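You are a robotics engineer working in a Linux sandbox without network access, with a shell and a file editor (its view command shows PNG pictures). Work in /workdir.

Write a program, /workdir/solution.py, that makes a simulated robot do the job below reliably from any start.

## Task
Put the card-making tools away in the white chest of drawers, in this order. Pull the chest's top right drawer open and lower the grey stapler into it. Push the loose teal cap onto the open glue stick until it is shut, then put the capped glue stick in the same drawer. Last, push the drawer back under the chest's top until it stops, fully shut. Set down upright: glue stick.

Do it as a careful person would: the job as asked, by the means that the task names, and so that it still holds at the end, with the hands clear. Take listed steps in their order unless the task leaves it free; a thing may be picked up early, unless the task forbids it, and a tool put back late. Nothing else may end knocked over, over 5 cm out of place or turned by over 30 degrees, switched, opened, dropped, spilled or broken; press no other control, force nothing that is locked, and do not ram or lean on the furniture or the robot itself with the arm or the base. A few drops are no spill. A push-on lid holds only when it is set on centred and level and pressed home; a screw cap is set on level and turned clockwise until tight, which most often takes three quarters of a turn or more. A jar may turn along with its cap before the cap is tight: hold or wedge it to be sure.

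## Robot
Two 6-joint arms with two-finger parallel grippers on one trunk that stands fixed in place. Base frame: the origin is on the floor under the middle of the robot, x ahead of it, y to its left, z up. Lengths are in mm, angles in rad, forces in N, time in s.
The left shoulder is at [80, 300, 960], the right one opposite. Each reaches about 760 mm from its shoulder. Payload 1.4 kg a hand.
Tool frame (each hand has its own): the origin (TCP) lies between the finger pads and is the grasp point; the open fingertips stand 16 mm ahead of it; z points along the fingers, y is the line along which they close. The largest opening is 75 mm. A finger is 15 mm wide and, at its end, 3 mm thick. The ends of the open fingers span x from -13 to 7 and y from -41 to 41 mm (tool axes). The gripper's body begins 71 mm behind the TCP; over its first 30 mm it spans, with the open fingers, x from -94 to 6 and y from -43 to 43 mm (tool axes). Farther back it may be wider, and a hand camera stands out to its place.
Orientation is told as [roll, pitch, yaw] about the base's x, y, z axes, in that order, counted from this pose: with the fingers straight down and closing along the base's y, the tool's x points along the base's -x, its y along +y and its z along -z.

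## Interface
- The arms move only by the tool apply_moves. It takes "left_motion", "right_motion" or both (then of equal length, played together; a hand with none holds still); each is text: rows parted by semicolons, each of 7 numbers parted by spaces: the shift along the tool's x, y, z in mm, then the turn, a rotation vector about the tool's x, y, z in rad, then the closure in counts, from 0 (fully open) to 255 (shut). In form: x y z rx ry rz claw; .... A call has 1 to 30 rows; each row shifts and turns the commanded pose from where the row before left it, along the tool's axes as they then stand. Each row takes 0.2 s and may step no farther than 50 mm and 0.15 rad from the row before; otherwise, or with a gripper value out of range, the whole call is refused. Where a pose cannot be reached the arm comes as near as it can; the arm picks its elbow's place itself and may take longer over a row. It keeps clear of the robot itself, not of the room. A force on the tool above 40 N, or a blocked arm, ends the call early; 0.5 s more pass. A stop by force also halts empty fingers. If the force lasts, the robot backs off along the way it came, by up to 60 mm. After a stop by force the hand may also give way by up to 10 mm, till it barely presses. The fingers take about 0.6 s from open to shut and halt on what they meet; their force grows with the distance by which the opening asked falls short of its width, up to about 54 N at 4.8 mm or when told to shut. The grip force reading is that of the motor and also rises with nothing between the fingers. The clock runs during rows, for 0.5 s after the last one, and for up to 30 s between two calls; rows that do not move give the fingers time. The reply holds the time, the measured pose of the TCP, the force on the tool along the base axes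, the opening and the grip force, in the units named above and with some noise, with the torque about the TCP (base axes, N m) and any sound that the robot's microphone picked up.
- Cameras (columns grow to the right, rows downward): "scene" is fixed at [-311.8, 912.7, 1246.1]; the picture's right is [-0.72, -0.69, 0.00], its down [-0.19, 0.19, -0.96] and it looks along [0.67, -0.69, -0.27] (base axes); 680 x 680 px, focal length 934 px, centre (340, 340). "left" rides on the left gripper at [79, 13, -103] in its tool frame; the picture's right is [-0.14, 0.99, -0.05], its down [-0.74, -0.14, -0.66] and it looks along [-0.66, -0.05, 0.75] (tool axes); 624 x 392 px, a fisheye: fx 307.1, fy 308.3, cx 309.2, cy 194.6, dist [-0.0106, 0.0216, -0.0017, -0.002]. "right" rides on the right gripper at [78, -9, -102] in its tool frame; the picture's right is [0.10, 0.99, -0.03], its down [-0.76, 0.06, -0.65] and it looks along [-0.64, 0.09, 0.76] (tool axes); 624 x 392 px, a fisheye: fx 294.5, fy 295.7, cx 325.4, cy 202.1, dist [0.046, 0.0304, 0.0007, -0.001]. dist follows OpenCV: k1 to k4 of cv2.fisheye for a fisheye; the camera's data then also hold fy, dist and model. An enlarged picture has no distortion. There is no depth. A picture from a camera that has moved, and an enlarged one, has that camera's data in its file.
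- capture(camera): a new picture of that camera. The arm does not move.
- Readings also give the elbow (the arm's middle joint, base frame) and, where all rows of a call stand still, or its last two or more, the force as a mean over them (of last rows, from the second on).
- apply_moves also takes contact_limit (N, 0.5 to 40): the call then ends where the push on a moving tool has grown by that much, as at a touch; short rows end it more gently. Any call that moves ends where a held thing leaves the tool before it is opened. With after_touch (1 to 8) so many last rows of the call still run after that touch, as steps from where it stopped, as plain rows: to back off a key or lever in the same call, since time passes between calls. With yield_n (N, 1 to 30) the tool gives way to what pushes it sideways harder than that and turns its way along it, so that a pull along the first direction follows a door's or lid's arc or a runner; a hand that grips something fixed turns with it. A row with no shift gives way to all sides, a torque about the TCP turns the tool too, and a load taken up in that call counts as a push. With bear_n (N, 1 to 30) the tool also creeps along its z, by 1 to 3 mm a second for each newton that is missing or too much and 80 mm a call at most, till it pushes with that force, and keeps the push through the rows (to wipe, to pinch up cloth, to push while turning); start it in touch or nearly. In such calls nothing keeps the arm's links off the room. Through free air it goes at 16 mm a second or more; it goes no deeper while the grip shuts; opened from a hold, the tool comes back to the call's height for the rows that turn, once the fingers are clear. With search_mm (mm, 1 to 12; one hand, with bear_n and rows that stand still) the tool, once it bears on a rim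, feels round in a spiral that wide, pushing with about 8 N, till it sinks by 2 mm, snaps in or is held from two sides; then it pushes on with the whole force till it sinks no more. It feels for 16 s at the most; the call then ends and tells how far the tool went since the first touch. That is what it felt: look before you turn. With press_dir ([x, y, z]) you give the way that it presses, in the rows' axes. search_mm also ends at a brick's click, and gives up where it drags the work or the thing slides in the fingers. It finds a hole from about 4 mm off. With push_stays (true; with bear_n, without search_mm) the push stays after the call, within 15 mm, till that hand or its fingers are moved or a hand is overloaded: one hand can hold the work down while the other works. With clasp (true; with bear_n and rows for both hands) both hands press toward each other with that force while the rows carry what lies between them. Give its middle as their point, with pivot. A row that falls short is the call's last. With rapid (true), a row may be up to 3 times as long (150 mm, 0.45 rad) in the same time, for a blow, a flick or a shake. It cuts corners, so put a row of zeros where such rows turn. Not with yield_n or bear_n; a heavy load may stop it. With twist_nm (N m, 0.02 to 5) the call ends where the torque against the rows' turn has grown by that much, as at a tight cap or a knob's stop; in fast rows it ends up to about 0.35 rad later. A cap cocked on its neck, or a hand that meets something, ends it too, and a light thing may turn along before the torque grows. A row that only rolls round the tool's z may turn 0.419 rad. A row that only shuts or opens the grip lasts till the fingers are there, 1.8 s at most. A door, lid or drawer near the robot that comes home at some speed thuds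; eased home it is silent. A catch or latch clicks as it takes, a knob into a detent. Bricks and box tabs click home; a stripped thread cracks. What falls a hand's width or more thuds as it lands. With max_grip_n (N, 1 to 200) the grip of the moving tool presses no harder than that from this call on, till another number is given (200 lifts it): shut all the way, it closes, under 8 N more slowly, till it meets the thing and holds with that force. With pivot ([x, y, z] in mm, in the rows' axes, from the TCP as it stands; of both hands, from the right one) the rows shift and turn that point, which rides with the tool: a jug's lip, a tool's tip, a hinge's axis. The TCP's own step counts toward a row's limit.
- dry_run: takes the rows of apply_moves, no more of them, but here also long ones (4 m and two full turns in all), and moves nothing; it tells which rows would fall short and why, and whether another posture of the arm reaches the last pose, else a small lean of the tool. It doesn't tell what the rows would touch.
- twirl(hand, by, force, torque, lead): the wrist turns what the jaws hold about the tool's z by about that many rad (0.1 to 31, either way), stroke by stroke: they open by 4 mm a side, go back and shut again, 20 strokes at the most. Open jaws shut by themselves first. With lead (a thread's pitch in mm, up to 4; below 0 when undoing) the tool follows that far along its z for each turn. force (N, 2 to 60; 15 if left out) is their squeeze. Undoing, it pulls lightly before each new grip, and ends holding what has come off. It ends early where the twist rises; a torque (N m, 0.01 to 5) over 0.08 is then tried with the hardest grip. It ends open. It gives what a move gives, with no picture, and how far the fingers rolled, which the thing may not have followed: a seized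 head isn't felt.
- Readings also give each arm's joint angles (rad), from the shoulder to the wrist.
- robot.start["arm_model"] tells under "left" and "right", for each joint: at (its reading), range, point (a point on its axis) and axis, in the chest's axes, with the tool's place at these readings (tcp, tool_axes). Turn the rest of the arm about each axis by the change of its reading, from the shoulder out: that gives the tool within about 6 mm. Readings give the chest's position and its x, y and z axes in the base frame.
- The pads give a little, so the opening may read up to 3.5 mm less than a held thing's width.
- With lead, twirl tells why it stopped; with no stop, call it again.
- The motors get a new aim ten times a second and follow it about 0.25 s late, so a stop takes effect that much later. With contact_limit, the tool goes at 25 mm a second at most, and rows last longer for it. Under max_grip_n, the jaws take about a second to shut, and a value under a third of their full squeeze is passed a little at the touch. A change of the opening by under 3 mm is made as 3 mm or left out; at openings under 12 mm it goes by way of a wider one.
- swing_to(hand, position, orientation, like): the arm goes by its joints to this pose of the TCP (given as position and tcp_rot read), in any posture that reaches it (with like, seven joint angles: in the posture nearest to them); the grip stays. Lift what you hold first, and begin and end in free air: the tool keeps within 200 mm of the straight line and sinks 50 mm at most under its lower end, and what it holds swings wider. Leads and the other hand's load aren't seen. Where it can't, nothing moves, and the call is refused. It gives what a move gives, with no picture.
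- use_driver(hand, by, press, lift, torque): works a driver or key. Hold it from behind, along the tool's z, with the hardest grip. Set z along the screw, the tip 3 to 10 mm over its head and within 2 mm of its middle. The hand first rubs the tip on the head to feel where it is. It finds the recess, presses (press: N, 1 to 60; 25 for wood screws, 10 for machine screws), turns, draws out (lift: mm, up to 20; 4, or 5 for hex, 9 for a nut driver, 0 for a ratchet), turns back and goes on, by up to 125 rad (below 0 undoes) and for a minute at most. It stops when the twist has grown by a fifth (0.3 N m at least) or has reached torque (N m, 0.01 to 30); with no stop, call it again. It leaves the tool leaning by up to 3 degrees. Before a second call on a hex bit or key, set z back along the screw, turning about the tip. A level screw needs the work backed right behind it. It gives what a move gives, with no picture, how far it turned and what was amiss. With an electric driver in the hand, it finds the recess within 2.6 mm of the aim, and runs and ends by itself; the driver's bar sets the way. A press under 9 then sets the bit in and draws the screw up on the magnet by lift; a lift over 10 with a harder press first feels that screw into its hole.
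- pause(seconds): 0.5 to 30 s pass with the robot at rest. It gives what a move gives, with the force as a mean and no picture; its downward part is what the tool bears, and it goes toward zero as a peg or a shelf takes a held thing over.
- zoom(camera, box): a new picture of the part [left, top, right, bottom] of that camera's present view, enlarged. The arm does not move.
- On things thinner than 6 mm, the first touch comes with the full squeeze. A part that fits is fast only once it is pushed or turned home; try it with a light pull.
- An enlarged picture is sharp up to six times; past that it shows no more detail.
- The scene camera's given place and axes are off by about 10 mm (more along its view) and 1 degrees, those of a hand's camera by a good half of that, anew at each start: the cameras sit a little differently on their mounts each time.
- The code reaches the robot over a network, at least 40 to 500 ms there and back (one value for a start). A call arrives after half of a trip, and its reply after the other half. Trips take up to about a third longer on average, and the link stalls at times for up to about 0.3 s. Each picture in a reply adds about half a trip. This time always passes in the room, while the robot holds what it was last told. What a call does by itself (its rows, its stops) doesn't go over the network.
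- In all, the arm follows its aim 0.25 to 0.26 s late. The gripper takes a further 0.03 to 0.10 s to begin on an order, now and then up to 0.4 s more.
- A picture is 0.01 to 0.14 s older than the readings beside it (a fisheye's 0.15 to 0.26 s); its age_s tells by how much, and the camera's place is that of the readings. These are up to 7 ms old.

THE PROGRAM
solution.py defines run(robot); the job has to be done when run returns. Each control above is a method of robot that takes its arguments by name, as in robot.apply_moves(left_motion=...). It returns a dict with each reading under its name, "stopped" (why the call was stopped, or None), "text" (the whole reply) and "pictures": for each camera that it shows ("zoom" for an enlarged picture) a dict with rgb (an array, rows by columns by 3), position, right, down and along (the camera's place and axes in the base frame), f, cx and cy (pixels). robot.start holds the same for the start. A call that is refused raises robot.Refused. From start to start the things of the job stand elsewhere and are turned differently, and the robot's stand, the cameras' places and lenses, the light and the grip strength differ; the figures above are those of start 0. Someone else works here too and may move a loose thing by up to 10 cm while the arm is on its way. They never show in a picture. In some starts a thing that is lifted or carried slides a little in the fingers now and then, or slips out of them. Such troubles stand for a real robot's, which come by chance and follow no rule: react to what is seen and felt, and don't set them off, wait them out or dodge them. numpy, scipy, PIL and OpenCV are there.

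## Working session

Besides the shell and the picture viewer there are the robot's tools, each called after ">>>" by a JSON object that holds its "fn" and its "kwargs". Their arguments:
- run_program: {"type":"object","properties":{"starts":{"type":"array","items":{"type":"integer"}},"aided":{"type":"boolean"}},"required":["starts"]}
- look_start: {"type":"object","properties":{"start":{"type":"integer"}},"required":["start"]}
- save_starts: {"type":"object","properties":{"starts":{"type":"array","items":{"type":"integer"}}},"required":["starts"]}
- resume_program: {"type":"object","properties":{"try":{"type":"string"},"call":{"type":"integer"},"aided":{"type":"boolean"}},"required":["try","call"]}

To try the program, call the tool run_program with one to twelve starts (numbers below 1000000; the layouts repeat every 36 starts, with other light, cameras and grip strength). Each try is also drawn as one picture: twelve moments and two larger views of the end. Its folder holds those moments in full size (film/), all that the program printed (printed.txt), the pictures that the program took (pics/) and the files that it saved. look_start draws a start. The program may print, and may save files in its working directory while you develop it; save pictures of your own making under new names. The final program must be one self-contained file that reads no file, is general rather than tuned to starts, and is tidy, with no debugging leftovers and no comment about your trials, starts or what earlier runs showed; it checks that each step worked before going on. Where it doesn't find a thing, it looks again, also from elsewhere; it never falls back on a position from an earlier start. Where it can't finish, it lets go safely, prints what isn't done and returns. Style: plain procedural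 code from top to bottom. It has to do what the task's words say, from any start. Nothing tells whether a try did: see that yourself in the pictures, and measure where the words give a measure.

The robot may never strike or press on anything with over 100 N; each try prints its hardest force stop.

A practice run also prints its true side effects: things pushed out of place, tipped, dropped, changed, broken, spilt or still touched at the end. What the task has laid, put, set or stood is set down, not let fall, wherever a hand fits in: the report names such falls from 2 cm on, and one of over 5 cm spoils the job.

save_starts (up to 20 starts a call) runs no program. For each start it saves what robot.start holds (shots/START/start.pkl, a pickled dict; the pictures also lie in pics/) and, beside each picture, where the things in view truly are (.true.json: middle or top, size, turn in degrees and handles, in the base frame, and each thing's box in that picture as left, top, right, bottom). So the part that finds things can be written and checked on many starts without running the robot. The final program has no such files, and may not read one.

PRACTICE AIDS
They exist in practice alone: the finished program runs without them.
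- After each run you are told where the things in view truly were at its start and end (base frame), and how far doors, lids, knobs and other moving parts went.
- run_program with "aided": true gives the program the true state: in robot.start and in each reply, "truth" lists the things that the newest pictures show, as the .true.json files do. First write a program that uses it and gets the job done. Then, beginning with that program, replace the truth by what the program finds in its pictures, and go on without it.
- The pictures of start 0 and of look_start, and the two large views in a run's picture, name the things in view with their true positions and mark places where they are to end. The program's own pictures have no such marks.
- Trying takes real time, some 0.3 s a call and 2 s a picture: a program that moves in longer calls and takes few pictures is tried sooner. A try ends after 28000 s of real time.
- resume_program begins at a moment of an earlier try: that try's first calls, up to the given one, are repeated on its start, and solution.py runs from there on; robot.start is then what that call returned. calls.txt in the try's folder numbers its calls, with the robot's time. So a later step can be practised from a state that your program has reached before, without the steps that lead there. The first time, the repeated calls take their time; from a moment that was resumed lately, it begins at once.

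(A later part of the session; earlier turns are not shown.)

```bash
cd /workdir; cat src/a_core.py src/b_camera.py
```

```text
from types import SimpleNamespace

import cv2
import numpy as np
from scipy import ndimage
from scipy.optimize import least_squares
from scipy.spatial.transform import Rotation

UP = np.array([0.0, 0.0, 1.0])
DOWN = np.diag([-1.0, 1.0, -1.0])  # the tool's axes with the fingers straight down
JOINTS = [0, 1, 3, 4, 5, 6]  # the readings that belong to real joints


class Failed(Exception):
    """A step of the job could not be done."""


# ---------------------------------------------------------------- kinematics

def turn(vector):
    return Rotation.from_rotvec(np.reshape(vector, (-1, 3))).as_matrix().reshape(np.shape(vector) + (3,))


def about(axis, angle):
    return turn(np.multiply.outer(angle, np.eye(3)[axis]))


def turn_of(matrix):
    return Rotation.from_matrix(matrix).as_rotvec()


def unit(v):
    return v / np.linalg.norm(v, axis=-1, keepdims=True)


def attitude(heading, tilt, spin=0.0, lean=0.0):
    """Tool axes: fingers tilted from straight down toward the heading, leant aside, then spun."""
    return about(2, heading) @ about(0, lean) @ about(1, -tilt) @ DOWN @ about(2, spin)


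def new_arm(robot, side):
    """All that is known of one arm: its model, its last readings and what it was last told."""
    start = robot.start
    model = start['arm_model'][side]
    trunk, origin = np.array(start['chest axes']), np.array(start['chest position'])
    arm = SimpleNamespace(
        robot=robot, side=side, reply=start, claw=0,
        at=np.array(model['at'])[JOINTS], limits=np.array(model['range'])[JOINTS].T,
        points=np.array(model['point'])[JOINTS] @ trunk + origin,
        axes=unit(np.array(model['axis'])[JOINTS] @ trunk),
        tcp=np.array(model['tcp']) @ trunk + origin,
        tool=turn(turn_of((np.array(model['tool_axes']) @ trunk).T)),
        offsets=np.zeros(6), sag=np.zeros(6), push=np.zeros(3), white=np.full(3, 180.0))
    arm.told, arm.goal, arm.lead = arm.at.copy(), arm.at.copy(), np.zeros(6)
    picture = start['pictures'][side]
    arm.stated_mount = (arm.tool.T @ (picture['position'] - arm.tcp), arm.tool.T @ camera_axes(picture))
    arm.mount = arm.stated_mount
    return arm


def camera_axes(picture):
    return turn(turn_of(np.c_[picture['right'], picture['down'], picture['along']]))


def forward(arm, joints):
    """TCP, tool axes, joint points and joint axes for joint angles (any leading shape)."""
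    joints = np.asarray(joints, float)
    angles = joints.reshape(-1, 6) - arm.at
    rot, shift = np.tile(np.eye(3), (len(angles), 1, 1)), np.zeros((len(angles), 3))
    points, axes = [], []
    for point, axis, angle in zip(arm.points, arm.axes, angles.T):
        points.append(rot @ point + shift)
        axes.append(rot @ axis)
        rot = rot @ turn(angle[:, None] * axis)
        shift = points[-1] - rot @ point
    parts = rot @ arm.tcp + shift, rot @ arm.tool, np.stack(points, 1), np.stack(axes, 1)
    return [part.reshape(joints.shape[:-1] + part.shape[1:]) for part in parts]


def inverse(arm, places, tools):
    """Joint angles for poses (any leading shape) and the angle left to the nearest limit (-1: no way)."""
    shape = np.broadcast_shapes(np.shape(places)[:-1], np.shape(tools)[:-2])
    places = np.broadcast_to(places, shape + (3,)).reshape(-1, 3)
    tools = np.broadcast_to(tools, shape + (3, 3)).reshape(-1, 3, 3)
    joints = np.tile([0.0, 0.5, 1.4, 0.5, np.pi / 2, 0.0], (len(places), 1))
    wrist = places + tools @ WRIST - arm.points[0]
    joints[:, 0] = np.arctan2(wrist[:, 1], wrist[:, 0]) * arm.axes[0, 2]
    busy = np.arange(len(places))
    for _ in range(25):
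        tcp, tool, points, axes = forward(arm, joints[busy])
        miss = np.c_[places[busy] - tcp, 200 * turn_of(tools[busy] @ tool.swapaxes(1, 2))]
        rates = np.concatenate([np.cross(axes, tcp[:, None] - points), 200 * axes], 2)
        step = np.linalg.solve(rates @ rates.swapaxes(1, 2) + 9 * np.eye(6), rates @ miss[..., None])[..., 0]
        step /= np.maximum(1, np.abs(step).max(1, keepdims=True) / 0.5)
        joints[busy] = np.clip(joints[busy] + step, *arm.limits)
        busy = busy[np.linalg.norm(miss, axis=1) > 0.02]
        if not len(busy):
            break
    spare = np.minimum(joints - arm.limits[0], arm.limits[1] - joints).min(1)
    spare = np.minimum(spare, joints[:, 2] - ELBOW_STRAIGHT)
    spare[busy] = -1
    return joints.reshape(shape + (6,)), spare.reshape(shape)


WRIST = np.array([-44.0, 0.0, -166.0])  # where the last two joint axes meet, in tool axes
ELBOW_STRAIGHT = 0.35


def reading(arm, name):
    return np.array(arm.reply[f'{arm.side}_{name}'])


def joints_now(arm):
    """The joints' true angles: as read, plus the calibrated offsets."""
    tool = Rotation.from_euler('xyz', reading(arm, 'tcp_rot')).as_matrix() @ DOWN
    return inverse(arm, reading(arm, 'position'), tool)[0] + arm.offsets


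def pose_now(arm):
    return forward(arm, joints_now(arm))[:2]


# ---------------------------------------------------------------- motion

def send(arm, aims, **options):
    """Play motor aims, one a row. Returns why the arm stopped early, or None."""
    aims = np.vstack([arm.told, np.clip(aims, arm.limits[0] + 0.005, arm.limits[1] - 0.005)])
    aims = np.vstack([between(arm, start, end, 35) for start, end in zip(aims, aims[1:])])
    for first in range(0, len(aims), 30):
        part = np.vstack([arm.told, aims[first:first + 30]])
        places, tools = forward(arm, part)[:2]
        back = tools[:-1].swapaxes(1, 2)
        rows = np.c_[(back @ np.diff(places, axis=0)[..., None])[..., 0], turn_of(back @ tools[1:])]
        text = '; '.join(' '.join(f'{v:.5f}' for v in row) + f' {arm.claw}' for row in rows)
        arm.reply = arm.robot.apply_moves(**{f'{arm.side}_motion': text}, **options)
        arm.told = part[-1]
        if arm.reply['stopped']:
            arm.told = joints_now(arm) - arm.offsets
            return arm.reply['stopped']
    return None


def between(arm, start, end, step=30.0):
    """Joint angles from start to end, close enough together to be rows."""
    places, tools = forward(arm, np.linspace(start, end, 11))[:2]
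    far = np.linalg.norm(np.diff(places, axis=0), axis=1).max() / step
    wide = np.linalg.norm(turn_of(tools[:-1].swapaxes(1, 2) @ tools[1:]), axis=1).max() / (step / 250)
    return np.linspace(start, end, int(10 * max(far, wide)) + 2)[1:]


LAG = np.array([3.0, 7.0, 7.5, 5.0, 5.5, 5.0]) / 1000  # how far friction holds a moving joint back
STIFFNESS = np.array([80.0, 80.0, 80.0, 10.0, 10.0, 10.0]) * 1000  # N mm / rad


def give_under(arm, joints, force):
    """How far the soft joints give way to a force on the TCP."""
    tcp, _, points, axes = forward(arm, joints)
    return np.cross(axes, tcp - points) @ force / STIFFNESS


def follow(arm, path, push=None, rest=1):
    """Go through true joint angles, aiming ahead for friction, sag and the force that the hand is to exert."""
    pushes = np.linspace(arm.push, arm.push if push is None else push, len(path) + 1)[1:]
    aims = []
    for joints, force in zip(path, pushes):
        arm.lead = np.clip(arm.lead + 3 * (joints - arm.goal), -LAG, LAG)
        arm.goal, arm.push = joints, force
        aims.append(joints - arm.offsets + arm.sag + arm.lead + give_under(arm, joints, force))
    stopped = send(arm, np.array(aims + aims[-1:] * rest))
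    if stopped:
        arm.goal, arm.lead, arm.push = joints_now(arm), np.zeros(6), np.zeros(3)
        raise Failed(stopped)


def straight(arm, start, place, tool, step):
    """Joint angles along a straight line of the TCP, step mm apart; None if it leaves the arm's reach."""
    here, held = forward(arm, start)[:2]
    swing = turn_of(tool @ held.T)
    count = int(max(np.linalg.norm(place - here), 250 * np.linalg.norm(swing)) / step) + 1
    share = np.linspace(0, 1, count + 1)[1:, None]
    path, spare = inverse(arm, here + share * (place - here), turn(share * swing) @ held)
    return path if spare.min() >= 0 and np.abs(np.diff(np.vstack([start, path]), axis=0)).max() < 0.5 else None


def glide(arm, place, tool, step=12.0, **options):
    path = straight(arm, arm.goal, place, tool, step)
    if path is None:
        raise Failed('a place is out of reach')
    return follow(arm, path, **options)


def miss(arm):
    """The way from where the TCP is to where it should be."""
    return forward(arm, arm.goal)[0] - pose_now(arm)[0]


def settle(arm, within=2.5):
    """In free air, learn by how much the joints rest off their aims, and make up for it."""
    for _ in range(4):
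        if np.linalg.norm(miss(arm)) < within:
            return
        error = arm.goal - joints_now(arm)
        arm.sag = np.clip(arm.sag + 0.5 * error, -0.03, 0.03)
        arm.lead = np.clip(arm.lead + 2 * error, -LAG, LAG)
        follow(arm, [arm.goal])


def grip(arm, opening, force=200):
    arm.claw = int(round(np.clip(255 * (1 - opening / 75), 0, 255)))
    send(arm, np.tile(arm.told, (2, 1)), max_grip_n=force)
    return float(reading(arm, 'grip_width'))


# ---------------------------------------------------------------- cameras

def as_view(arm, picture):
    """A hand camera's picture, with the joint readings and the opening that it was taken at."""
    tool = camera_axes(picture) @ arm.stated_mount[1].T
    read = inverse(arm, picture['position'] - tool @ arm.stated_mount[0], tool)[0]
    view = SimpleNamespace(
        rgb=picture['rgb'], read=read, opening=float(reading(arm, 'grip_width')), dist=picture.get('dist'),
        focal=np.array([picture['f'], picture.get('fy', picture['f'])]),
        centre=np.array([picture['cx'], picture['cy']]) - 0.5)
    view.place, view.axes = camera_pose(arm, read)
    view.free = free_of_gripper(arm, view)
    add_colour_maps(view, arm.white)
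    return view


def add_colour_maps(view, white):
    """How light each pixel is (1 for white), how blue and how teal (0 for grey).

    tint is like teal, but mixes evenly across a blurred edge.
    """
    rgb = cv2.GaussianBlur(view.rgb / white, (0, 0), 0.6).astype(np.float32)
    red, green, blue = np.moveaxis(rgb, 2, 0)
    strongest = rgb.max(2) + 0.07
    excess = np.minimum(green, blue) - red - 0.5 * np.abs(green - blue)
    view.light, view.blue, view.teal = rgb.mean(2), (blue - red) / strongest, excess / strongest
    view.tint = 2 * excess / cv2.blur(strongest, (2 * int(view.focal[0] / 25) + 1,) * 2)


def white_of(pictures):
    """The colour that white has in a camera's pictures: that of their lightest parts."""
    pixels = np.reshape(pictures, (-1, 3))[::7]
    light = pixels.min(1)
    return np.median(pixels[light >= np.percentile(light, 90)], axis=0)


def camera_pose(arm, read):
    place, tool = forward(arm, read + arm.offsets)[:2]
    return place + tool @ arm.mount[0], tool @ arm.mount[1]


def tool_in(arm, view):
    """The TCP and the tool's axes that belong to a view's camera pose."""
    tool = view.axes @ arm.mount[1].T
    return view.place - tool @ arm.mount[0], tool


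def project(view, points):
    """Pixels of points in space; what lies behind the camera comes out far off the picture."""
    local = (points - view.place) @ view.axes
    aside = np.maximum(np.linalg.norm(local[..., :2], axis=-1, keepdims=True), 1e-9)
    angle = np.arctan2(aside, local[..., 2:])
    if view.dist is None:
        radius = np.tan(np.minimum(angle, 1.5))
    else:
        radius = np.where(angle < 1.3, angle * np.polyval(np.r_[view.dist[::-1], 1], angle ** 2), 3 * angle)
    return local[..., :2] / aside * radius * view.focal + view.centre


def sight_lines(view, pixels):
    """Unit rays through pixels, in the camera's own axes."""
    flat = (np.asarray(pixels, float) - view.centre) / view.focal
    radius = np.maximum(np.linalg.norm(flat, axis=-1, keepdims=True), 1e-9)
    angle = np.arctan(radius)
    if view.dist is not None:
        for _ in range(12):
            angle = radius / np.polyval(np.r_[view.dist[::-1], 1], angle ** 2)
    return np.concatenate([flat / radius * np.sin(angle), np.cos(angle)], -1)


def free_of_gripper(arm, view):
    """The pixels that show the room, not the fingers, the gripper's body or the rim of the lens."""
    place, tool = tool_in(arm, view)
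    half = view.opening / 2
    solids = [[(x, y, z) for x in (-94, 10) for y in (-48, 48) for z in (-62, -95)]]
    for side in (-1, 1):
        tip = [(x, side * (half + y), 18) for x in (-9, 9) for y in (-2, 5)]
        root = [(x, side * (half + y), -66) for x, y in ((9, -2), (9, 32), (-94, -2), (-94, 12))]
        solids.append(tip + root)
    free = np.ones(view.rgb.shape[:2], np.uint8)
    for corners in map(np.array, solids):
        share = np.linspace(0, 1, 7)[:, None, None, None]
        filled = (corners[:, None] * share + corners * (1 - share)).reshape(-1, 3)
        cv2.fillConvexPoly(free, cv2.convexHull(project(view, place + filled @ tool.T).astype(np.int32)), 0)
    if view.dist is not None:
        rows, columns = np.indices(free.shape)
        free[np.hypot(columns - view.centre[0], rows - view.centre[1]) > 1.04 * view.focal[0]] = 0
    return free


def sample(image, pixels, outside=0.0):
    return ndimage.map_coordinates(image, [pixels[..., 1], pixels[..., 0]], float, order=1, cval=outside)


def is_free(view, pixels):
    return sample(view.free, pixels) > 0.99


def look(arm):
    return as_view(arm, arm.robot.capture(camera=arm.side)['pictures'][arm.side])


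def look_closely(arm, point, size):
    """An enlarged view of what lies within size mm round a point."""
    whole = as_view(arm, arm.robot.start['pictures'][arm.side])
    whole.place, whole.axes = camera_pose(arm, joints_now(arm) - arm.offsets)
    corner = np.array(whole.rgb.shape[1::-1])
    half = min(corner.min() / 2, size / 2 * whole.focal[0] / np.linalg.norm(point - whole.place))
    middle = np.clip(project(whole, point), half, corner - half)
    box = [int(v) for v in np.r_[middle - half, middle + half]]
    return as_view(arm, arm.robot.zoom(camera=arm.side, box=box)['pictures']['zoom'])


# ---------------------------------------------------------------- self-calibration

def features(view):
    """Rays and descriptions of the picture's distinct spots."""
    grey = cv2.cvtColor(view.rgb, cv2.COLOR_RGB2GRAY)
    grey = (255 * np.clip(grey / np.percentile(grey, 99.5), 0, 1) ** 0.7).astype(np.uint8)
    finder = cv2.SIFT_create(700, contrastThreshold=0.012, edgeThreshold=7, enable_precise_upscale=True)
    spots, looks = finder.detectAndCompute(grey, cv2.erode(view.free, np.ones((21, 21), np.uint8)))
    if len(spots) < 2:
        return np.zeros((0, 3)), np.zeros((0, 128))
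    return sight_lines(view, [spot.pt for spot in spots]), unit(np.sqrt(looks))


def ray_gap(place_a, ray_a, place_b, ray_b):
    """The angle by which two rays miss each other."""
    base = unit(place_b - place_a)
    across_a, across_b = np.cross(base, ray_a), np.cross(base, ray_b)
    return (across_a * ray_b).sum(-1) / np.sqrt((across_a ** 2).sum(-1) + (across_b ** 2).sum(-1))


def match_features(views, found, gate):
    """Pairs of spots that look alike and whose rays nearly meet: view numbers and rays of both."""
    pairs = []
    for a, (rays_a, looks_a) in enumerate(found):
        for b, (rays_b, looks_b) in enumerate(found[:a]):
            if min(len(rays_a), len(rays_b)) < 2:
                continue
            unlike = np.sqrt(np.maximum(2 - 2 * looks_a @ looks_b.T, 0))
            best, second = np.partition(unlike, 1, axis=1)[:, :2].T
            i, k = np.arange(len(best)), unlike.argmin(1)
            gap = ray_gap(views[a].place, rays_a @ views[a].axes.T, views[b].place, rays_b[k] @ views[b].axes.T)
            good = (best < 0.8 * second) & (best < 0.5) & (unlike.argmin(0)[k] == i) & (np.abs(gap) < gate)
            pairs.append((np.full(good.sum(), a), rays_a[good], np.full(good.sum(), b), rays_b[k[good]]))
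    return [np.concatenate(part) for part in zip(*pairs)]


def fingertip_rays(arm, views):
    """Rays to the two open fingertips: they stay dark in every view while the room passes behind them."""
    view = views[0]
    place, tool = tool_in(arm, view)
    grey = np.percentile([v.rgb.mean(2) for v in views], 80, axis=0)
    grid = np.stack(np.meshgrid(*[np.arange(-45, 45, 0.25)] * 2), -1)
    rays = []
    for tip in FINGERTIPS:
        end, inside = project(view, place + np.array([tip, tip * [1, 1.05, -0.8]]) @ tool.T)
        patch = sample(grey, end + grid)
        dark = ndimage.label(patch < 0.65 * np.percentile(patch, 2) + 0.35 * np.median(patch))[0]
        pixels = end + grid[dark == np.bincount(dark[dark > 0]).argmax()]
        ahead = pixels @ unit(end - inside)
        rays.append(sight_lines(view, pixels[ahead > ahead.max() - view.focal[0] / 80].mean(0)))
    return np.array(rays)


FINGERTIPS = np.array([[5.0, -39.1, 14.0], [5.0, 39.1, 14.0]])


def calibrate(arm, views):
    """Find the joints' offsets and the camera's mount that make the views agree. True if they do."""
    found = [features(view) for view in views]
    tips = fingertip_rays(arm, views)
    read = np.array([view.read for view in views])
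    play = np.tile([0.0015, 0.001, 0.001, 0.002, 0.002, 0.002], len(views))
    spread = np.r_[0.01, 0.01, 0.04, 0.04, 0.06, [8.0] * 3, [0.007] * 3, play]

    def gaps(values, pairs):
        error = values * spread
        arm.offsets = np.r_[0, error[:5]]
        arm.mount = (arm.stated_mount[0] + error[5:8], turn(error[8:11]) @ arm.stated_mount[1])
        places, axes = camera_pose(arm, read + error[11:].reshape(-1, 6))
        for view, place, axis in zip(views, places, axes):
            view.place, view.axes = place, axis
        a, rays_a, b, rays_b = pairs
        return ray_gap(places[a], np.einsum('nij,nj->ni', axes[a], rays_a),
                       places[b], np.einsum('nij,nj->ni', axes[b], rays_b))

    def cost(values, pairs, noise):
        gap = gaps(values, pairs) / noise
        tip_gap = (unit(FINGERTIPS - arm.mount[0]) @ arm.mount[1] - tips).ravel() / 0.0015
        return np.r_[np.sign(gap) * np.sqrt(np.log1p(gap ** 2)), tip_gap, values]

    values = np.zeros(len(spread))
    for gate, noise in ((0.15, 0.01), (0.03, 0.003), (0.006, 0.0015)):
        pairs = match_features(views, found, gate)
        values = least_squares(cost, values, args=(pairs, noise), max_nfev=15).x
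        left = np.abs(gaps(values, pairs))
    arm.white = white_of([view.rgb for view in views])
    for view in views:
        view.free = free_of_gripper(arm, view)
        add_colour_maps(view, arm.white)
    note('calibrate', (left < 0.002).sum(), len(left), np.median(left) * 1000, np.degrees(arm.offsets), values[5:11], np.abs(values).max())  # DEV
    return (left < 0.002).sum() > 200 and np.abs(values).max() < 6
```

```bash
cd /workdir; cat src/c_find.py
```

```text
# ---------------------------------------------------------------- fitting shapes to pictures

def nearest_edges(image, pixels, outward, reach):
    """How far outward from each pixel the image falls most steeply, and by how much it falls there."""
    steps = np.arange(-reach - 3, reach + 3.1, 0.25)
    along = outward[:, ::-1] * [1, -1]
    line = pixels[:, None] + steps[:, None] * outward[:, None]
    profile = np.mean([sample(image, line + k * along[:, None], np.nan) for k in (-1, 0, 1)], 0)
    fall = np.nan_to_num(-ndimage.gaussian_filter1d(profile, 2.5, order=1) * 10)[:, 12:-12]
    best = (fall * (1 - 0.4 * (steps[12:-12] / reach) ** 2)).argmax(1)
    return steps[12:-12][best], fall[np.arange(len(best)), best]


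def fit_outline(views, outline, start, spread, reaches):
    """Move a shape onto the edges that the views show. Returns its values and the share of it that is seen.

    outline(values, view) lists curves, each with an image that is higher inside and with a point inside.
    spread tells how far the values may be from start (one by one, or as rows of joint changes).
    reaches tells how far (mm) edges are sought in each round. Each view may shift a little, for the play in the joints.
    """
    spread = np.diag(spread) if np.ndim(spread) == 1 else spread
    count = len(spread)
    state = np.zeros(count + 2 * len(views))
    for reach in reaches:
        values = start + state[:count] @ spread
        rows, misses, weights = [], [], []
        for number, view in enumerate(views):
            own = slice(count + 2 * number, count + 2 * number + 2)
            play = 0.0015 * view.focal[0]
            nudged = [outline(values + step, view) for step in spread / 1000]
            for k, (image, points, inside) in enumerate(outline(values, view)):
                pixels = project(view, points)
                outward = unit(np.gradient(pixels, axis=0)[:, ::-1] * [1, -1] + 1e-9)
                outward *= np.sign(((pixels - project(view, inside)) * outward).sum(1, keepdims=True))
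                span = max(1.5, reach * view.focal[0] / np.linalg.norm(points.mean(0) - view.place))
                shifted = pixels + state[own] * play
                miss, fall = nearest_edges(image, shifted, outward, span)
                row = np.zeros((len(points), len(state)))
                row[:, :count] = ((project(view, np.array([n[k][1] for n in nudged])) - pixels) * outward).sum(2).T * 1000
                row[:, own] = outward * play
                shown = is_free(view, shifted - 2 * outward) & is_free(view, shifted + 2 * outward)
                rows.append(row[shown] / (span / 3))
                misses.append(miss[shown] / (span / 3))
                weights.append(np.clip(fall[shown] / 0.06 - 0.4, 0, 1))
        rows, misses, weights = np.vstack(rows), np.concatenate(misses), np.concatenate(weights)
        step = np.zeros(len(state))
        for _ in range(8):
            trust = weights / (1 + (misses - rows @ step) ** 2) ** 1.5 / 3
            step = np.linalg.solve(rows.T * trust @ rows + np.eye(len(state)), rows.T @ (trust * misses) - state)
        state += step
    seen = (weights * (np.abs(misses - rows @ step) < 2)).sum() / max(len(weights), 20)
    return start + state[:count] @ spread, seen


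def shown_at(view, image, points):
    """What an image shows at points in space; NaN where the view doesn't reach them."""
    pixels = project(view, points)
    return np.where(is_free(view, pixels), sample(image, pixels), np.nan)


def agreed(layers, share=0.5, least=2):
    """The value that this share of the layers stay under; NaN where too few of them have one."""
    layers = np.sort(layers, axis=0)
    count = np.isfinite(layers).sum(0)
    value = np.take_along_axis(layers, np.round(share * np.maximum(count - 1, 0)).astype(int)[None], 0)[0]
    return np.where(count >= least, value, np.nan)


def grid(*spans):
    return np.stack(np.meshgrid(*spans, indexing='ij'), -1).astype(float)


# ---------------------------------------------------------------- finding the chest

# The chest's own axes: x to the right as one faces it, y inward, z up, from the middle of the top's front edge.
TOP_SIZE = np.array([732.0, 430.0])


def chest_at(values):
    return SimpleNamespace(origin=np.array(values[:3]), yaw=values[3], axes=about(2, values[3]), width=values[4])


def in_room(chest, points):
    return chest.origin + np.asarray(points, float) @ chest.axes.T


def on_chest(chest, points):
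    return (points - chest.origin) @ chest.axes


def top_outline(values, view):
    chest = chest_at(values)
    right = np.array([chest.width / 2, 0, 0])
    side = np.linspace([0, 15, 0], [0, 0.8 * TOP_SIZE[1], 0], 14)
    edges = (np.linspace(right, -right, 32)[1:-1], [0, 5, 0]), (side + right, [-5, 0, 0]), (side - right, [5, 0, 0])
    return [(view.plain, in_room(chest, edge), in_room(chest, edge + inward)) for edge, inward in edges]


def find_chest(arm, views):
    """The chest's top: a light rectangle whose edges lie at the same place in all views. None if there is none."""
    cell, half = 6.0, 150
    span = np.arange(-half, half + 1) * cell
    wide, deep = np.round(TOP_SIZE / cell).astype(int)
    for view in views:
        view.plain = np.where(cv2.dilate(view.blue, np.ones((5, 5))) > 0.2, np.nan, view.light)
    best = (0, None)
    for height in range(800, 900, 15):
        floor = grid(span, span, [height])[:, :, 0] + arm.points[0] * [1, 1, 0]
        slopes = np.array([np.gradient(np.log(shown_at(view, view.plain, floor) + 0.07)) for view in views])
        slopes = np.nan_to_num(agreed(slopes)).transpose(1, 2, 0)
        slopes /= np.maximum(np.linalg.norm(slopes, axis=2, keepdims=True), 0.12)
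        for yaw in np.radians(np.arange(-180, 180, 1.5)):
            axes = about(2, yaw)[:2, :2]
            back = np.c_[axes[::-1, ::-1], half - axes[::-1, ::-1] @ [half, half]]
            turned = cv2.warpAffine(slopes @ axes, back, slopes.shape[:2], flags=cv2.WARP_INVERSE_MAP + cv2.INTER_LINEAR)
            sides = cv2.boxFilter(turned[..., 0], -1, (deep, 3), anchor=(0, 1), normalize=False)
            front = cv2.boxFilter(turned[..., 1], -1, (3, wide), anchor=(1, wide - 1), normalize=False)
            score = front[wide:] - sides[wide:] + ndimage.maximum_filter1d(sides, 3, axis=0)[:-wide]
            score[:, :half] = 0
            if score.max() > best[0]:
                middle = (np.unravel_index(score.argmax(), score.shape) + np.array([wide / 2 - half, -half])) * cell
                best = (score.max(), [*(arm.points[0][:2] + axes @ middle), height, yaw, TOP_SIZE[0]])
    if best[1] is None:
        return None
    values, seen = fit_outline(views, top_outline, best[1], [10, 10, 15, 0.03, 8], (14, 8, 4, 3))
    note('chest', best[0], np.array(best[1]), values, seen)  # DEV
    return chest_at(values) if seen > 0.5 else None


def top_grid(chest):
    span = np.arange(-chest.width / 2, chest.width / 2, 3)
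    return in_room(chest, grid(span, np.arange(-30, TOP_SIZE[1], 3), [0])[:, :, 0])


# ---------------------------------------------------------------- finding the glue stick and its cap

# Bands from the foot up: bottom, top and radius as shares of the open stick's height, and whether teal.
FOOT, BODY = (0, 0.11, 0.138, True), (0.11, 0.706, 0.146, False)
OPEN_STICK = FOOT, BODY, (0.706, 0.876, 0.1225, True), (0.876, 1, 0.112, False)
SHUT_STICK = FOOT, BODY, (0.706, 1.114, 0.15, True)
CAP = (0, 0.408, 0.15, True),


def round_outline(bands):
    """The outline of a round thing's teal bands. Values: the foot's place, the size and the axis' slope."""
    def outline(values, view):
        foot, size, axis = values[:3], values[3], unit(np.r_[values[4:6], 1])
        toward = view.place - foot
        toward = toward - toward @ axis * axis
        ahead, aside = unit(toward), unit(np.cross(axis, toward))
        curves = []
        for number, (bottom, top, radius, teal) in enumerate(bands):
            if not teal:
                continue

            def ring(height, angles, radius=radius):
                height, angles = (a[:, None] for a in np.broadcast_arrays(height, angles))
                return foot + size * (height * axis + radius * (np.cos(angles) * ahead + np.sin(angles) * aside))

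            rim = np.arccos(min(0.9, radius * size / np.linalg.norm(toward)))
            arc = np.linspace(-0.7, 0.7, 9) * rim
            heights = np.linspace(bottom, top, int((top - bottom) * 30) + 3)[1:-1]
            upper = ring(top, arc, bands[number + 1][2]) if number + 1 < len(bands) else ring(top, arc + np.pi, radius - 0.004)
            middle = ring([(bottom + top) / 2], 0)
            curves += [(view.tint, ring(bottom, arc), ring(top, arc)), (view.tint, upper, ring(bottom, arc))]
            curves += [(view.tint, ring(heights, side * rim), middle) for side in (-1, 1)]
        return curves
    return outline


def find_round(views, bands, feet, sizes):
    """The best fit of a round, upright thing that stands on one of these places, or None."""
    feet = feet.reshape(-1, 3)
    best = (0.12, None)
    for size in sizes:
        scores = []
        for view in views:
            ahead = unit((view.place - feet) * [1, 1, 0])
            aside = np.cross(UP, ahead)
            inside, outside = [], []
            for bottom, top, radius, teal in bands:
                middle = feet + size * (bottom + top) / 2 * UP
                (inside if teal else outside).append(middle + size * radius * ahead)
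            inside.append(feet + 4 * UP + size * bands[0][2] * ahead)
            (inside if teal else outside).append(feet + size * top * UP)
            outside.append(feet + (size * bands[0][2] + 7) * ahead)
            beside = [middle + side * (size * radius + 6) * aside for side in (-1, 1)]
            inside, outside, beside = (shown_at(view, view.teal, np.array(p)) for p in (inside, outside, beside))
            scores.append(np.minimum(inside, 0.4).min(0) - np.fmax(np.r_[outside, beside], 0).mean(0) * 2)
        score = np.nan_to_num(agreed(scores, least=min(len(views), 1 + len(views) // 4)))
        if score.max() > best[0]:
            best = (score.max(), np.r_[feet[score.argmax()], size, 0, 0])
    if best[1] is None:
        return None
    values, seen = fit_outline(views, round_outline(bands), best[1], [6, 6, 3, 6, 1e-3, 1e-3], (7, 4, 2, 1))
    note('round', len(bands), best[0], values, seen)  # DEV
    return values if seen > 0.5 else None


# ---------------------------------------------------------------- finding the stapler

STAPLER = np.array([150.0, 38.0, 58.0])


def find_stapler(views, floor):
    """The middle of the stapler's foot and its direction, or None: a long grey back over a black base.

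    floor is a grid of points, 3 mm apart, on the surface that it stands on.
    """
    dark, grey = [], []
    for view in views:
        table = shown_at(view, view.light, floor)
        if np.isfinite(table).sum() < 500:
            continue
        shade = np.log((view.light + 0.07) / (np.nanpercentile(table, 85) + 0.07))
        plain = np.clip(2.8 - 10 * view.blue, 0, 1)
        black, dull = np.clip(-2 * shade - 1.4, 0, 1) * plain, np.clip(-6 * shade - 0.7, 0, 1) * plain
        dark.append(shown_at(view, 0.6 * black + 0.4 * dull, floor + 6 * UP))
        grey.append(shown_at(view, dull - 0.7 * black, floor + 48 * UP))
    if not dark:
        return None
    dark, grey = (np.nan_to_num(agreed(layers, 0.35, 1), nan=0.25).astype(np.float32) for layers in (dark, grey))
    offsets = grid(*[np.arange(-96, 97, 3)] * 2)
    best = (0.5, None)
    for yaw in np.radians(np.arange(0, 180, 2)):
        along, across = np.moveaxis(np.abs(offsets @ about(2, yaw)[:2, :2]), 2, 0)
        score = 0
        for image, length, width in ((dark, 148, 38), (grey, 140, 36)):
            core = np.clip(0.5 - np.maximum(along - length / 2, across - width / 2) / 3, 0, 1)
            around = np.clip(4.5 - np.maximum(along - length / 2, across - width / 2) / 3, 0, 1) - core
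            score = score + cv2.filter2D(image, -1, core / core.sum() - around / around.sum())
        if score.max() > best[0]:
            steps = unit(np.array([floor[1, 0], floor[0, 1]]) - floor[0, 0])
            place = floor[np.unravel_index(score.argmax(), score.shape)]
            best = (score.max(), (place, np.cos(yaw) * steps[0] + np.sin(yaw) * steps[1]))
    note('stapler', best[0], *(best[1] or ()))  # DEV
    return best[1]


# ---------------------------------------------------------------- finding the handle

HANDLE = np.array([179.0, -26.0, -107.0])  # the middle of the shut top right drawer's bar, in the chest's axes


def drawer_opening(views, chest, handle, span):
    """How far the drawer's bar, a shining ridge with dark edges, stands out from its shut place, or None."""
    pulls = np.arange(*span, 0.5)
    bar = handle + grid(np.arange(-75, 76, 5), -pulls, [0])[:, :, 0] @ chest.axes.T
    ridges = []
    for view in views:
        across = unit(np.cross(chest.axes[:, 0], bar - view.place))
        left, middle, right = (np.log(shown_at(view, view.light, bar + k * across) + 0.07) for k in (-5, 0, 5))
        ridges.append(agreed(middle - np.maximum(left, right), 0.4, least=8))
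    ridge = np.nan_to_num(agreed(ridges, 0.3, least=min(len(views), 2)))
    note('bar', pulls[ridge.argmax()], ridge.max(), ridge[np.abs(pulls - pulls[ridge.argmax()]) > 12].max())  # DEV
    return pulls[ridge.argmax()] if ridge.max() > 0.06 else None
```

```bash
cd /workdir; cat src/d_plan.py src/e_job.py src/dev_note.py dev/e7.py
```

```text
# ---------------------------------------------------------------- keeping clear

# Balls that cover the hand: x, y, z in tool axes and radius. A finger's y counts from its pad.
FINGER_BALLS = np.array([[0, 1, 10, 7], [-3, 4, -2, 9], [-5, 9, -18, 11], [-25, 6, -22, 9], [-6, 13, -36, 14],
                         [-40, 8, -40, 11], [-8, 16, -54, 17], [-45, 10, -56, 13], [-80, 6, -58, 13]])
BODY_BALLS = np.array([[x, y, -86, 22] for x in (-13, -44, -75) for y in (-24, 0, 24)] + [
    [-44, 0, -125, 33], [-44, 0, -166, 40], [15, 0, -123, 12], [50, 0, -123, 14], [98, 0, -123, 30]])

# The top right drawer's inside, from the middle of its bar, in the chest's axes.
INSIDE = np.array([[-155.0, 52.0, -80.0], [155.0, 400.0, 80.0]])


def block(origin, axes, low, high, rounding=0.0):
    low, high = np.array(low, float), np.array(high, float)
    return origin + axes @ (low + high) / 2, axes, (high - low) / 2 - rounding, rounding


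def block_of(thing):
    if thing.bands is None:
        return block(thing.foot, about(2, thing.yaw), STAPLER * [-0.5, -0.5, 0], STAPLER * [0.5, 0.5, 1])
    radius, height = 0.152 * thing.size, thing.bands[-1][1] * thing.size
    return block(thing.foot, np.eye(3), [-radius, -radius, -9], [radius, radius, height + 6], radius)


def obstacles(job, but=()):
    """Blocks that the arm keeps off: its stand, the chest, the space around the chest, the drawer, the things."""
    chest = job.chest
    (left, front, floor), (right, back, rim) = INSIDE
    around = [([-370, 0, -25], [370, 900, 0]), ([-270, -34, -116], [-88, 0, -98]), ([-270, -34, -900], [270, 0, -270]),
              ([378, -900, -900], [900, 900, 900]), ([-900, -900, -900], [-385, 900, -50]),
              ([-900, 10, -900], [-400, 900, 115]), ([-900, 140, 325], [900, 900, 900])]
    around += [([-365, 8, -900], [365, 900, 0])] * ('front' not in but)
    drawer = [([left - 22, 30, floor - 20], [right + 22, front, rim]), ([-86, -7, -7], [86, 30, 7]),
              ([left - 14, front, floor], [left, back, rim]), ([right, front, floor], [right + 14, back, rim]),
              ([left, front, floor - 20], [right, back, floor])]
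    blocks = [block(np.zeros(3), np.eye(3), [-150, -460, 845], [145, 460, 895])]
    blocks += [block(chest.origin, chest.axes, *corners) for corners in around]
    blocks += [block(bar_at(job, job.opened), chest.axes, *corners) for corners in drawer if 'drawer' not in but]
    return blocks + [block_of(thing) for name, thing in job.things.items() if name not in but]


def bar_at(job, opened):
    return job.handle - np.multiply.outer(opened, job.chest.axes[:, 1])


def gap_to(blocks, points):
    gaps = []
    for middle, axes, half, rounding in blocks:
        beyond = np.abs((points - middle) @ axes) - half
        gaps.append(np.linalg.norm(np.maximum(beyond, 0), axis=-1) + np.minimum(beyond.max(-1), 0) - rounding)
    return np.min(gaps, axis=0)


def clearance(arm, blocks, joints, opening, load=()):
    """The least gap between the blocks and the arm with its load (balls), for joint angles of any leading shape."""
    fingers = FINGER_BALLS + [0, opening / 2, 0, 0]
    balls = np.vstack([fingers, fingers * [1, -1, 1, 1], BODY_BALLS, *load])
    tcp, tool, points, _ = forward(arm, joints)
    hand = tcp[..., None, :] + balls[:, :3] @ tool.swapaxes(-1, -2)
    forearm = np.linspace(points[..., 2, :], points[..., 3, :], 6, axis=-2)
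    links = np.concatenate([forearm, points[..., 4:5, :]], -2)
    return np.minimum((gap_to(blocks, hand) - balls[:, 3]).min(-1), gap_to(blocks, links).min(-1) - 45)


def ease(arm, blocks, places, tools, opening):
    """How freely the arm takes each set of poses (along the last leading axis): 1 is at ease, under 0 impossible."""
    joints, spare = inverse(arm, places, tools)
    gap = clearance(arm, blocks, joints, opening)
    return np.minimum(np.minimum((spare - 0.04) / 0.2, (gap - 3) / 15), 1).min(-1)


def easiest(eases, costs, what):
    """The number of the choice that is both free and cheap."""
    if eases.max() < 0:
        raise Failed(f'the arm has no room to {what}')
    return np.where(eases < 0, np.inf, costs + (1 - eases) ** 2).argmin()


def travel(job, place, tool):
    """Take the empty hand to a pose, straight by the joints or by way of one more posture."""
    arm, blocks = job.arm, obstacles(job)
    end, spare = inverse(arm, place, tool)
    if spare < 0:
        raise Failed('a place is out of reach')
    opening = float(reading(arm, 'grip_width'))
    ends = clearance(arm, blocks, np.array([arm.goal, end]), opening)
    ramp = np.linspace(0, 40, 15)
    wanted = np.minimum(np.r_[ends[0] - 3 + ramp, ends[1] - 3 + ramp[::-1]], 25)
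    detours = np.random.default_rng(0).normal(size=(400, 6)) * np.linspace(0, 1, 400)[:, None] * [0.3, 0.5, 0.5, 0.4, 0.3, 0.3]
    vias = np.clip((arm.goal + end) / 2 + detours, arm.limits[0] + [0, 0, 0.4, 0, 0, 0] + 0.05, arm.limits[1] - 0.05)
    paths = np.concatenate([np.linspace(arm.goal, vias, 15, axis=1), np.linspace(vias, end, 15, axis=1)], 1)
    gaps = clearance(arm, blocks, paths, opening)
    best = (np.maximum(wanted - gaps, 0).max(1) + 10 * np.linalg.norm(detours, axis=1)).argmin()
    if gaps[best].min() < min(ends.min() - 4, 5):
        raise Failed('there is no clear way for the arm')
    follow(arm, np.vstack([between(arm, arm.goal, vias[best]), between(arm, vias[best], end)]), rest=2)


def azimuth(arm, place):
    return np.arctan2(place[..., 1] - arm.points[0, 1], place[..., 0] - arm.points[0, 0])


def level(angle):
    return np.stack([np.cos(angle), np.sin(angle), np.zeros_like(angle)], -1)


def choices(*spans):
    return grid(*spans).reshape(-1, len(spans)).T


# ---------------------------------------------------------------- looking round

# Hand poses for a look round: reach from the arm's base, height, tilt, spin and lean.
SURVEY = [(270, 1040, 0.25, 0, 0), (320, 1120, 0.5, 0.3, 0), (230, 1015, 0.15, -0.35, 0.2), (310, 1050, 0.35, -0.7, -0.15),
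          (270, 1070, 0.3, 0, -0.35), (220, 1020, 0.25, 0.6, 0), (310, 1080, 0.4, 0.5, 0.35), (260, 1015, 0.15, 0, 0.3),
          (280, 1110, 0.45, -0.4, 0.1), (300, 1020, 0.3, -0.6, 0), (270, 1030, 0.2, 0, 0), (310, 1070, 0.4, -0.2, 0.4)]


def likely_sides(robot):
    """Both arms' names; first that of the arm beside which the scene camera shows more teal."""
    picture = robot.start['pictures']['scene']
    view = SimpleNamespace(rgb=picture['rgb'], dist=None, focal=np.full(2, picture['f']),
                           centre=np.array([picture['cx'], picture['cy']]))
    add_colour_maps(view, white_of(view.rgb))
    teal = view.teal > 0.2
    rays = sight_lines(view, np.argwhere(teal)[:, ::-1]) @ camera_axes(picture).T
    points = picture['position'] + rays * (860 - picture['position'][2]) / np.minimum(rays[:, 2:], -0.001)
    near = (np.abs(points[:, 1]) > 300) & (np.hypot(points[:, 0] - 60, np.abs(points[:, 1]) - 300) < 850)
    vote = (np.sign(points[:, 1]) * (view.teal[teal] - 0.2))[near].sum()
    return ['left', 'right'] if vote >= 0 else ['right', 'left']


def look_round(arm, shift):
    """Raise the hand and take pictures from varied poses over this arm's side."""
    place, tool = forward(arm, arm.goal)[:2]
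    if place[2] < 1000:
        glide(arm, np.r_[place[:2], 1010], turn(0.35 * level(azimuth(arm, place) - np.pi / 2)) @ tool, 20)
    views = []
    angles = np.linspace(1.35, -0.15, len(SURVEY)) if arm.side == 'left' else np.linspace(0, -1.35, len(SURVEY))
    for angle, (reach, height, tilt, spin, lean) in zip(angles + shift, SURVEY):
        place = arm.points[0] * [1, 1, 0] + reach * level(angle) + height * UP
        follow(arm, between(arm, arm.goal, inverse(arm, place, attitude(angle, tilt, spin, lean))[0]), rest=2)
        views.append(look(arm))
    return views


def sight(job, name, views, floor):
    """Find a thing among the places of floor and note where it is. True if it is found."""
    if name == 'stapler':
        found = find_stapler(views, floor)
        if found is not None:
            job.things[name] = SimpleNamespace(bands=None, foot=found[0], yaw=np.arctan2(*found[1][1::-1]))
    else:
        bands = CAP if name == 'cap' else OPEN_STICK
        found = find_round(views, bands, floor, (78, 85, 92))
        if found is not None:
            job.things[name] = SimpleNamespace(bands=bands, foot=found[:3], size=found[3])
    return found is not None


def survey(job):
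    """Choose the arm, calibrate it, and find the chest, its handle and the things on it."""
    arms = [new_arm(job.robot, side) for side in likely_sides(job.robot)]
    for job.arm, shift in ((arms[0], 0), (arms[0], 0.25), (arms[1], 0)):
        arm = job.arm
        views = look_round(arm, shift)
        agree = calibrate(arm, views)
        arm.goal = arm.told + arm.offsets - arm.lead
        job.chest = find_chest(arm, views) if agree else None
        if job.chest and [name for name in ('glue stick', 'cap') if sight(job, name, views, top_grid(job.chest) + 3 * UP)]:
            break
    else:
        raise Failed('the chest is not to be seen')
    job.chest.origin[2] = np.mean([thing.foot[2] for thing in job.things.values()])
    sight(job, 'stapler', views, top_grid(job.chest))
    job.handle = in_room(job.chest, HANDLE)
    job.opened = drawer_opening(views, job.chest, job.handle, (-10, 340)) or 0.0
    job.views = views


# ---------------------------------------------------------------- the drawer

def plan_pull(job):
    """A hold across the bar, with the fingers slanted toward the chest, in which the drawer can be opened wide."""
    slant, tilt, length = choices(np.arange(0.8, 1.35, 0.1), np.arange(-0.6, 0.85, 0.1), np.arange(170, 291, 20))
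    tools = job.chest.axes @ attitude(0.0, tilt, 0.0, slant)
    places = bar_at(job, np.outer(length, [0, 0, 0.3, 0.6, 0.8, 1, 1]))
    places -= tools[:, None, :, 2] * np.array([40, 3, 3, 3, 3, 3, 35])[:, None]
    eases = ease(job.arm, obstacles(job, but=['drawer', 'front']), places, tools[:, None], 34)
    best = easiest(eases, np.abs(slant - 1.15) / 2 + np.abs(tilt) / 3 - length / 120, 'pull the drawer')
    note('pull', eases[best], slant[best], tilt[best], length[best])  # DEV
    return tools[best], length[best]


def at_bar(job, back):
    return bar_at(job, job.opened) - back * job.bar_hold[:, 2], job.bar_hold


def slide_drawer(job, goal):
    """Move the held drawer to an opening in short steps, pushing as much harder as the hand lags."""
    arm, outward = job.arm, -job.chest.axes[:, 1]
    way = np.sign(goal - job.opened)
    force, first, held = 0.0, job.opened, pose_now(arm)[0]
    for _ in range(60):
        ahead = job.opened + way * min(20, abs(goal - job.opened) + 3)
        glide(arm, held + (ahead - first) * outward, job.bar_hold, 7, push=way * force * outward)
        job.opened = first + (pose_now(arm)[0] - held) @ outward
        note('slide', force, job.opened, miss(arm) @ job.chest.axes, reading(arm, 'ft_force') @ job.chest.axes, reading(arm, 'grip_width'), truly(job, 'top right craft chest drawer'))  # DEV
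        if way * (goal - job.opened) < 2:
            break
        force = np.clip(force + np.clip(0.2 * way * (ahead - job.opened) - 0.3, -3, 3), 0, 32)


def note(*things):  # DEV
    text = ' '.join(np.array2string(np.asarray(t), precision=2, suppress_small=True, max_line_width=300) if isinstance(t, (np.ndarray, float, np.floating)) else str(t) for t in things)  # DEV
    if globals().get('OFFLINE'): print(text)  # DEV
    else: open('notes.txt', 'a').write(text + '\n')  # DEV
def truly(job, *names):  # DEV
    T = {t['name']: t for t in job.arm.reply.get('truth', [])}  # DEV
    return ' '.join(str(T[n]['now']) if 'now' in T[n] else str([int(v) for v in T[n]['centre']] + [T[n]['tilt']]) for n in names if n in T)  # DEV


import pickle
def run(robot):
    job=SimpleNamespace(robot=robot,things={});survey(job);arm=job.arm;log=[]
    job.bar_hold,length=plan_pull(job)
    grip(arm,34);travel(job,*at_bar(job,50));log.append(look(arm));drawer_opening(log[-1:],job.chest,job.handle,(-30,30))
    glide(arm,*at_bar(job,3),8);settle(arm);log.append(look(arm));note(grip(arm,0),miss(arm))
    slide_drawer(job,length);follow(arm,[joints_now(arm)]*4,push=np.zeros(3));grip(arm,34);glide(arm,*at_bar(job,35));log.append(look(arm))
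    mid=bar_at(job,job.opened/2);a=azimuth(arm,mid);vs=[]
    for da,dr,z,dh,t in ((0,20,1000,0,0.1),(.3,20,980,-.7,0.1),(-.15,20,980,.7,0),(0,-60,1010,0,-.1),(0,60,900,0,0)):
        p=arm.points[0]*[1,1,0]+level(a+da)*min(400,np.linalg.norm((mid-arm.points[0])[:2])+dr)+z*UP
        try:travel(job,p,attitude(a+da+dh,t));vs.append(look(arm))
        except Failed as e:note(e)
    drawer_opening(vs,job.chest,job.handle,(-10,340))
    o=job.opened
    travel(job,*at_bar(job,35));glide(arm,*at_bar(job,3),8);settle(arm);note(grip(arm,0),miss(arm))
    slide_drawer(job,0);follow(arm,[joints_now(arm)]*4,push=np.zeros(3));grip(arm,34);glide(arm,*at_bar(job,50));log.append(look(arm))
    arm.robot=job.robot=None;pickle.dump((job,log,vs,o),open('log.pkl','wb'))
```

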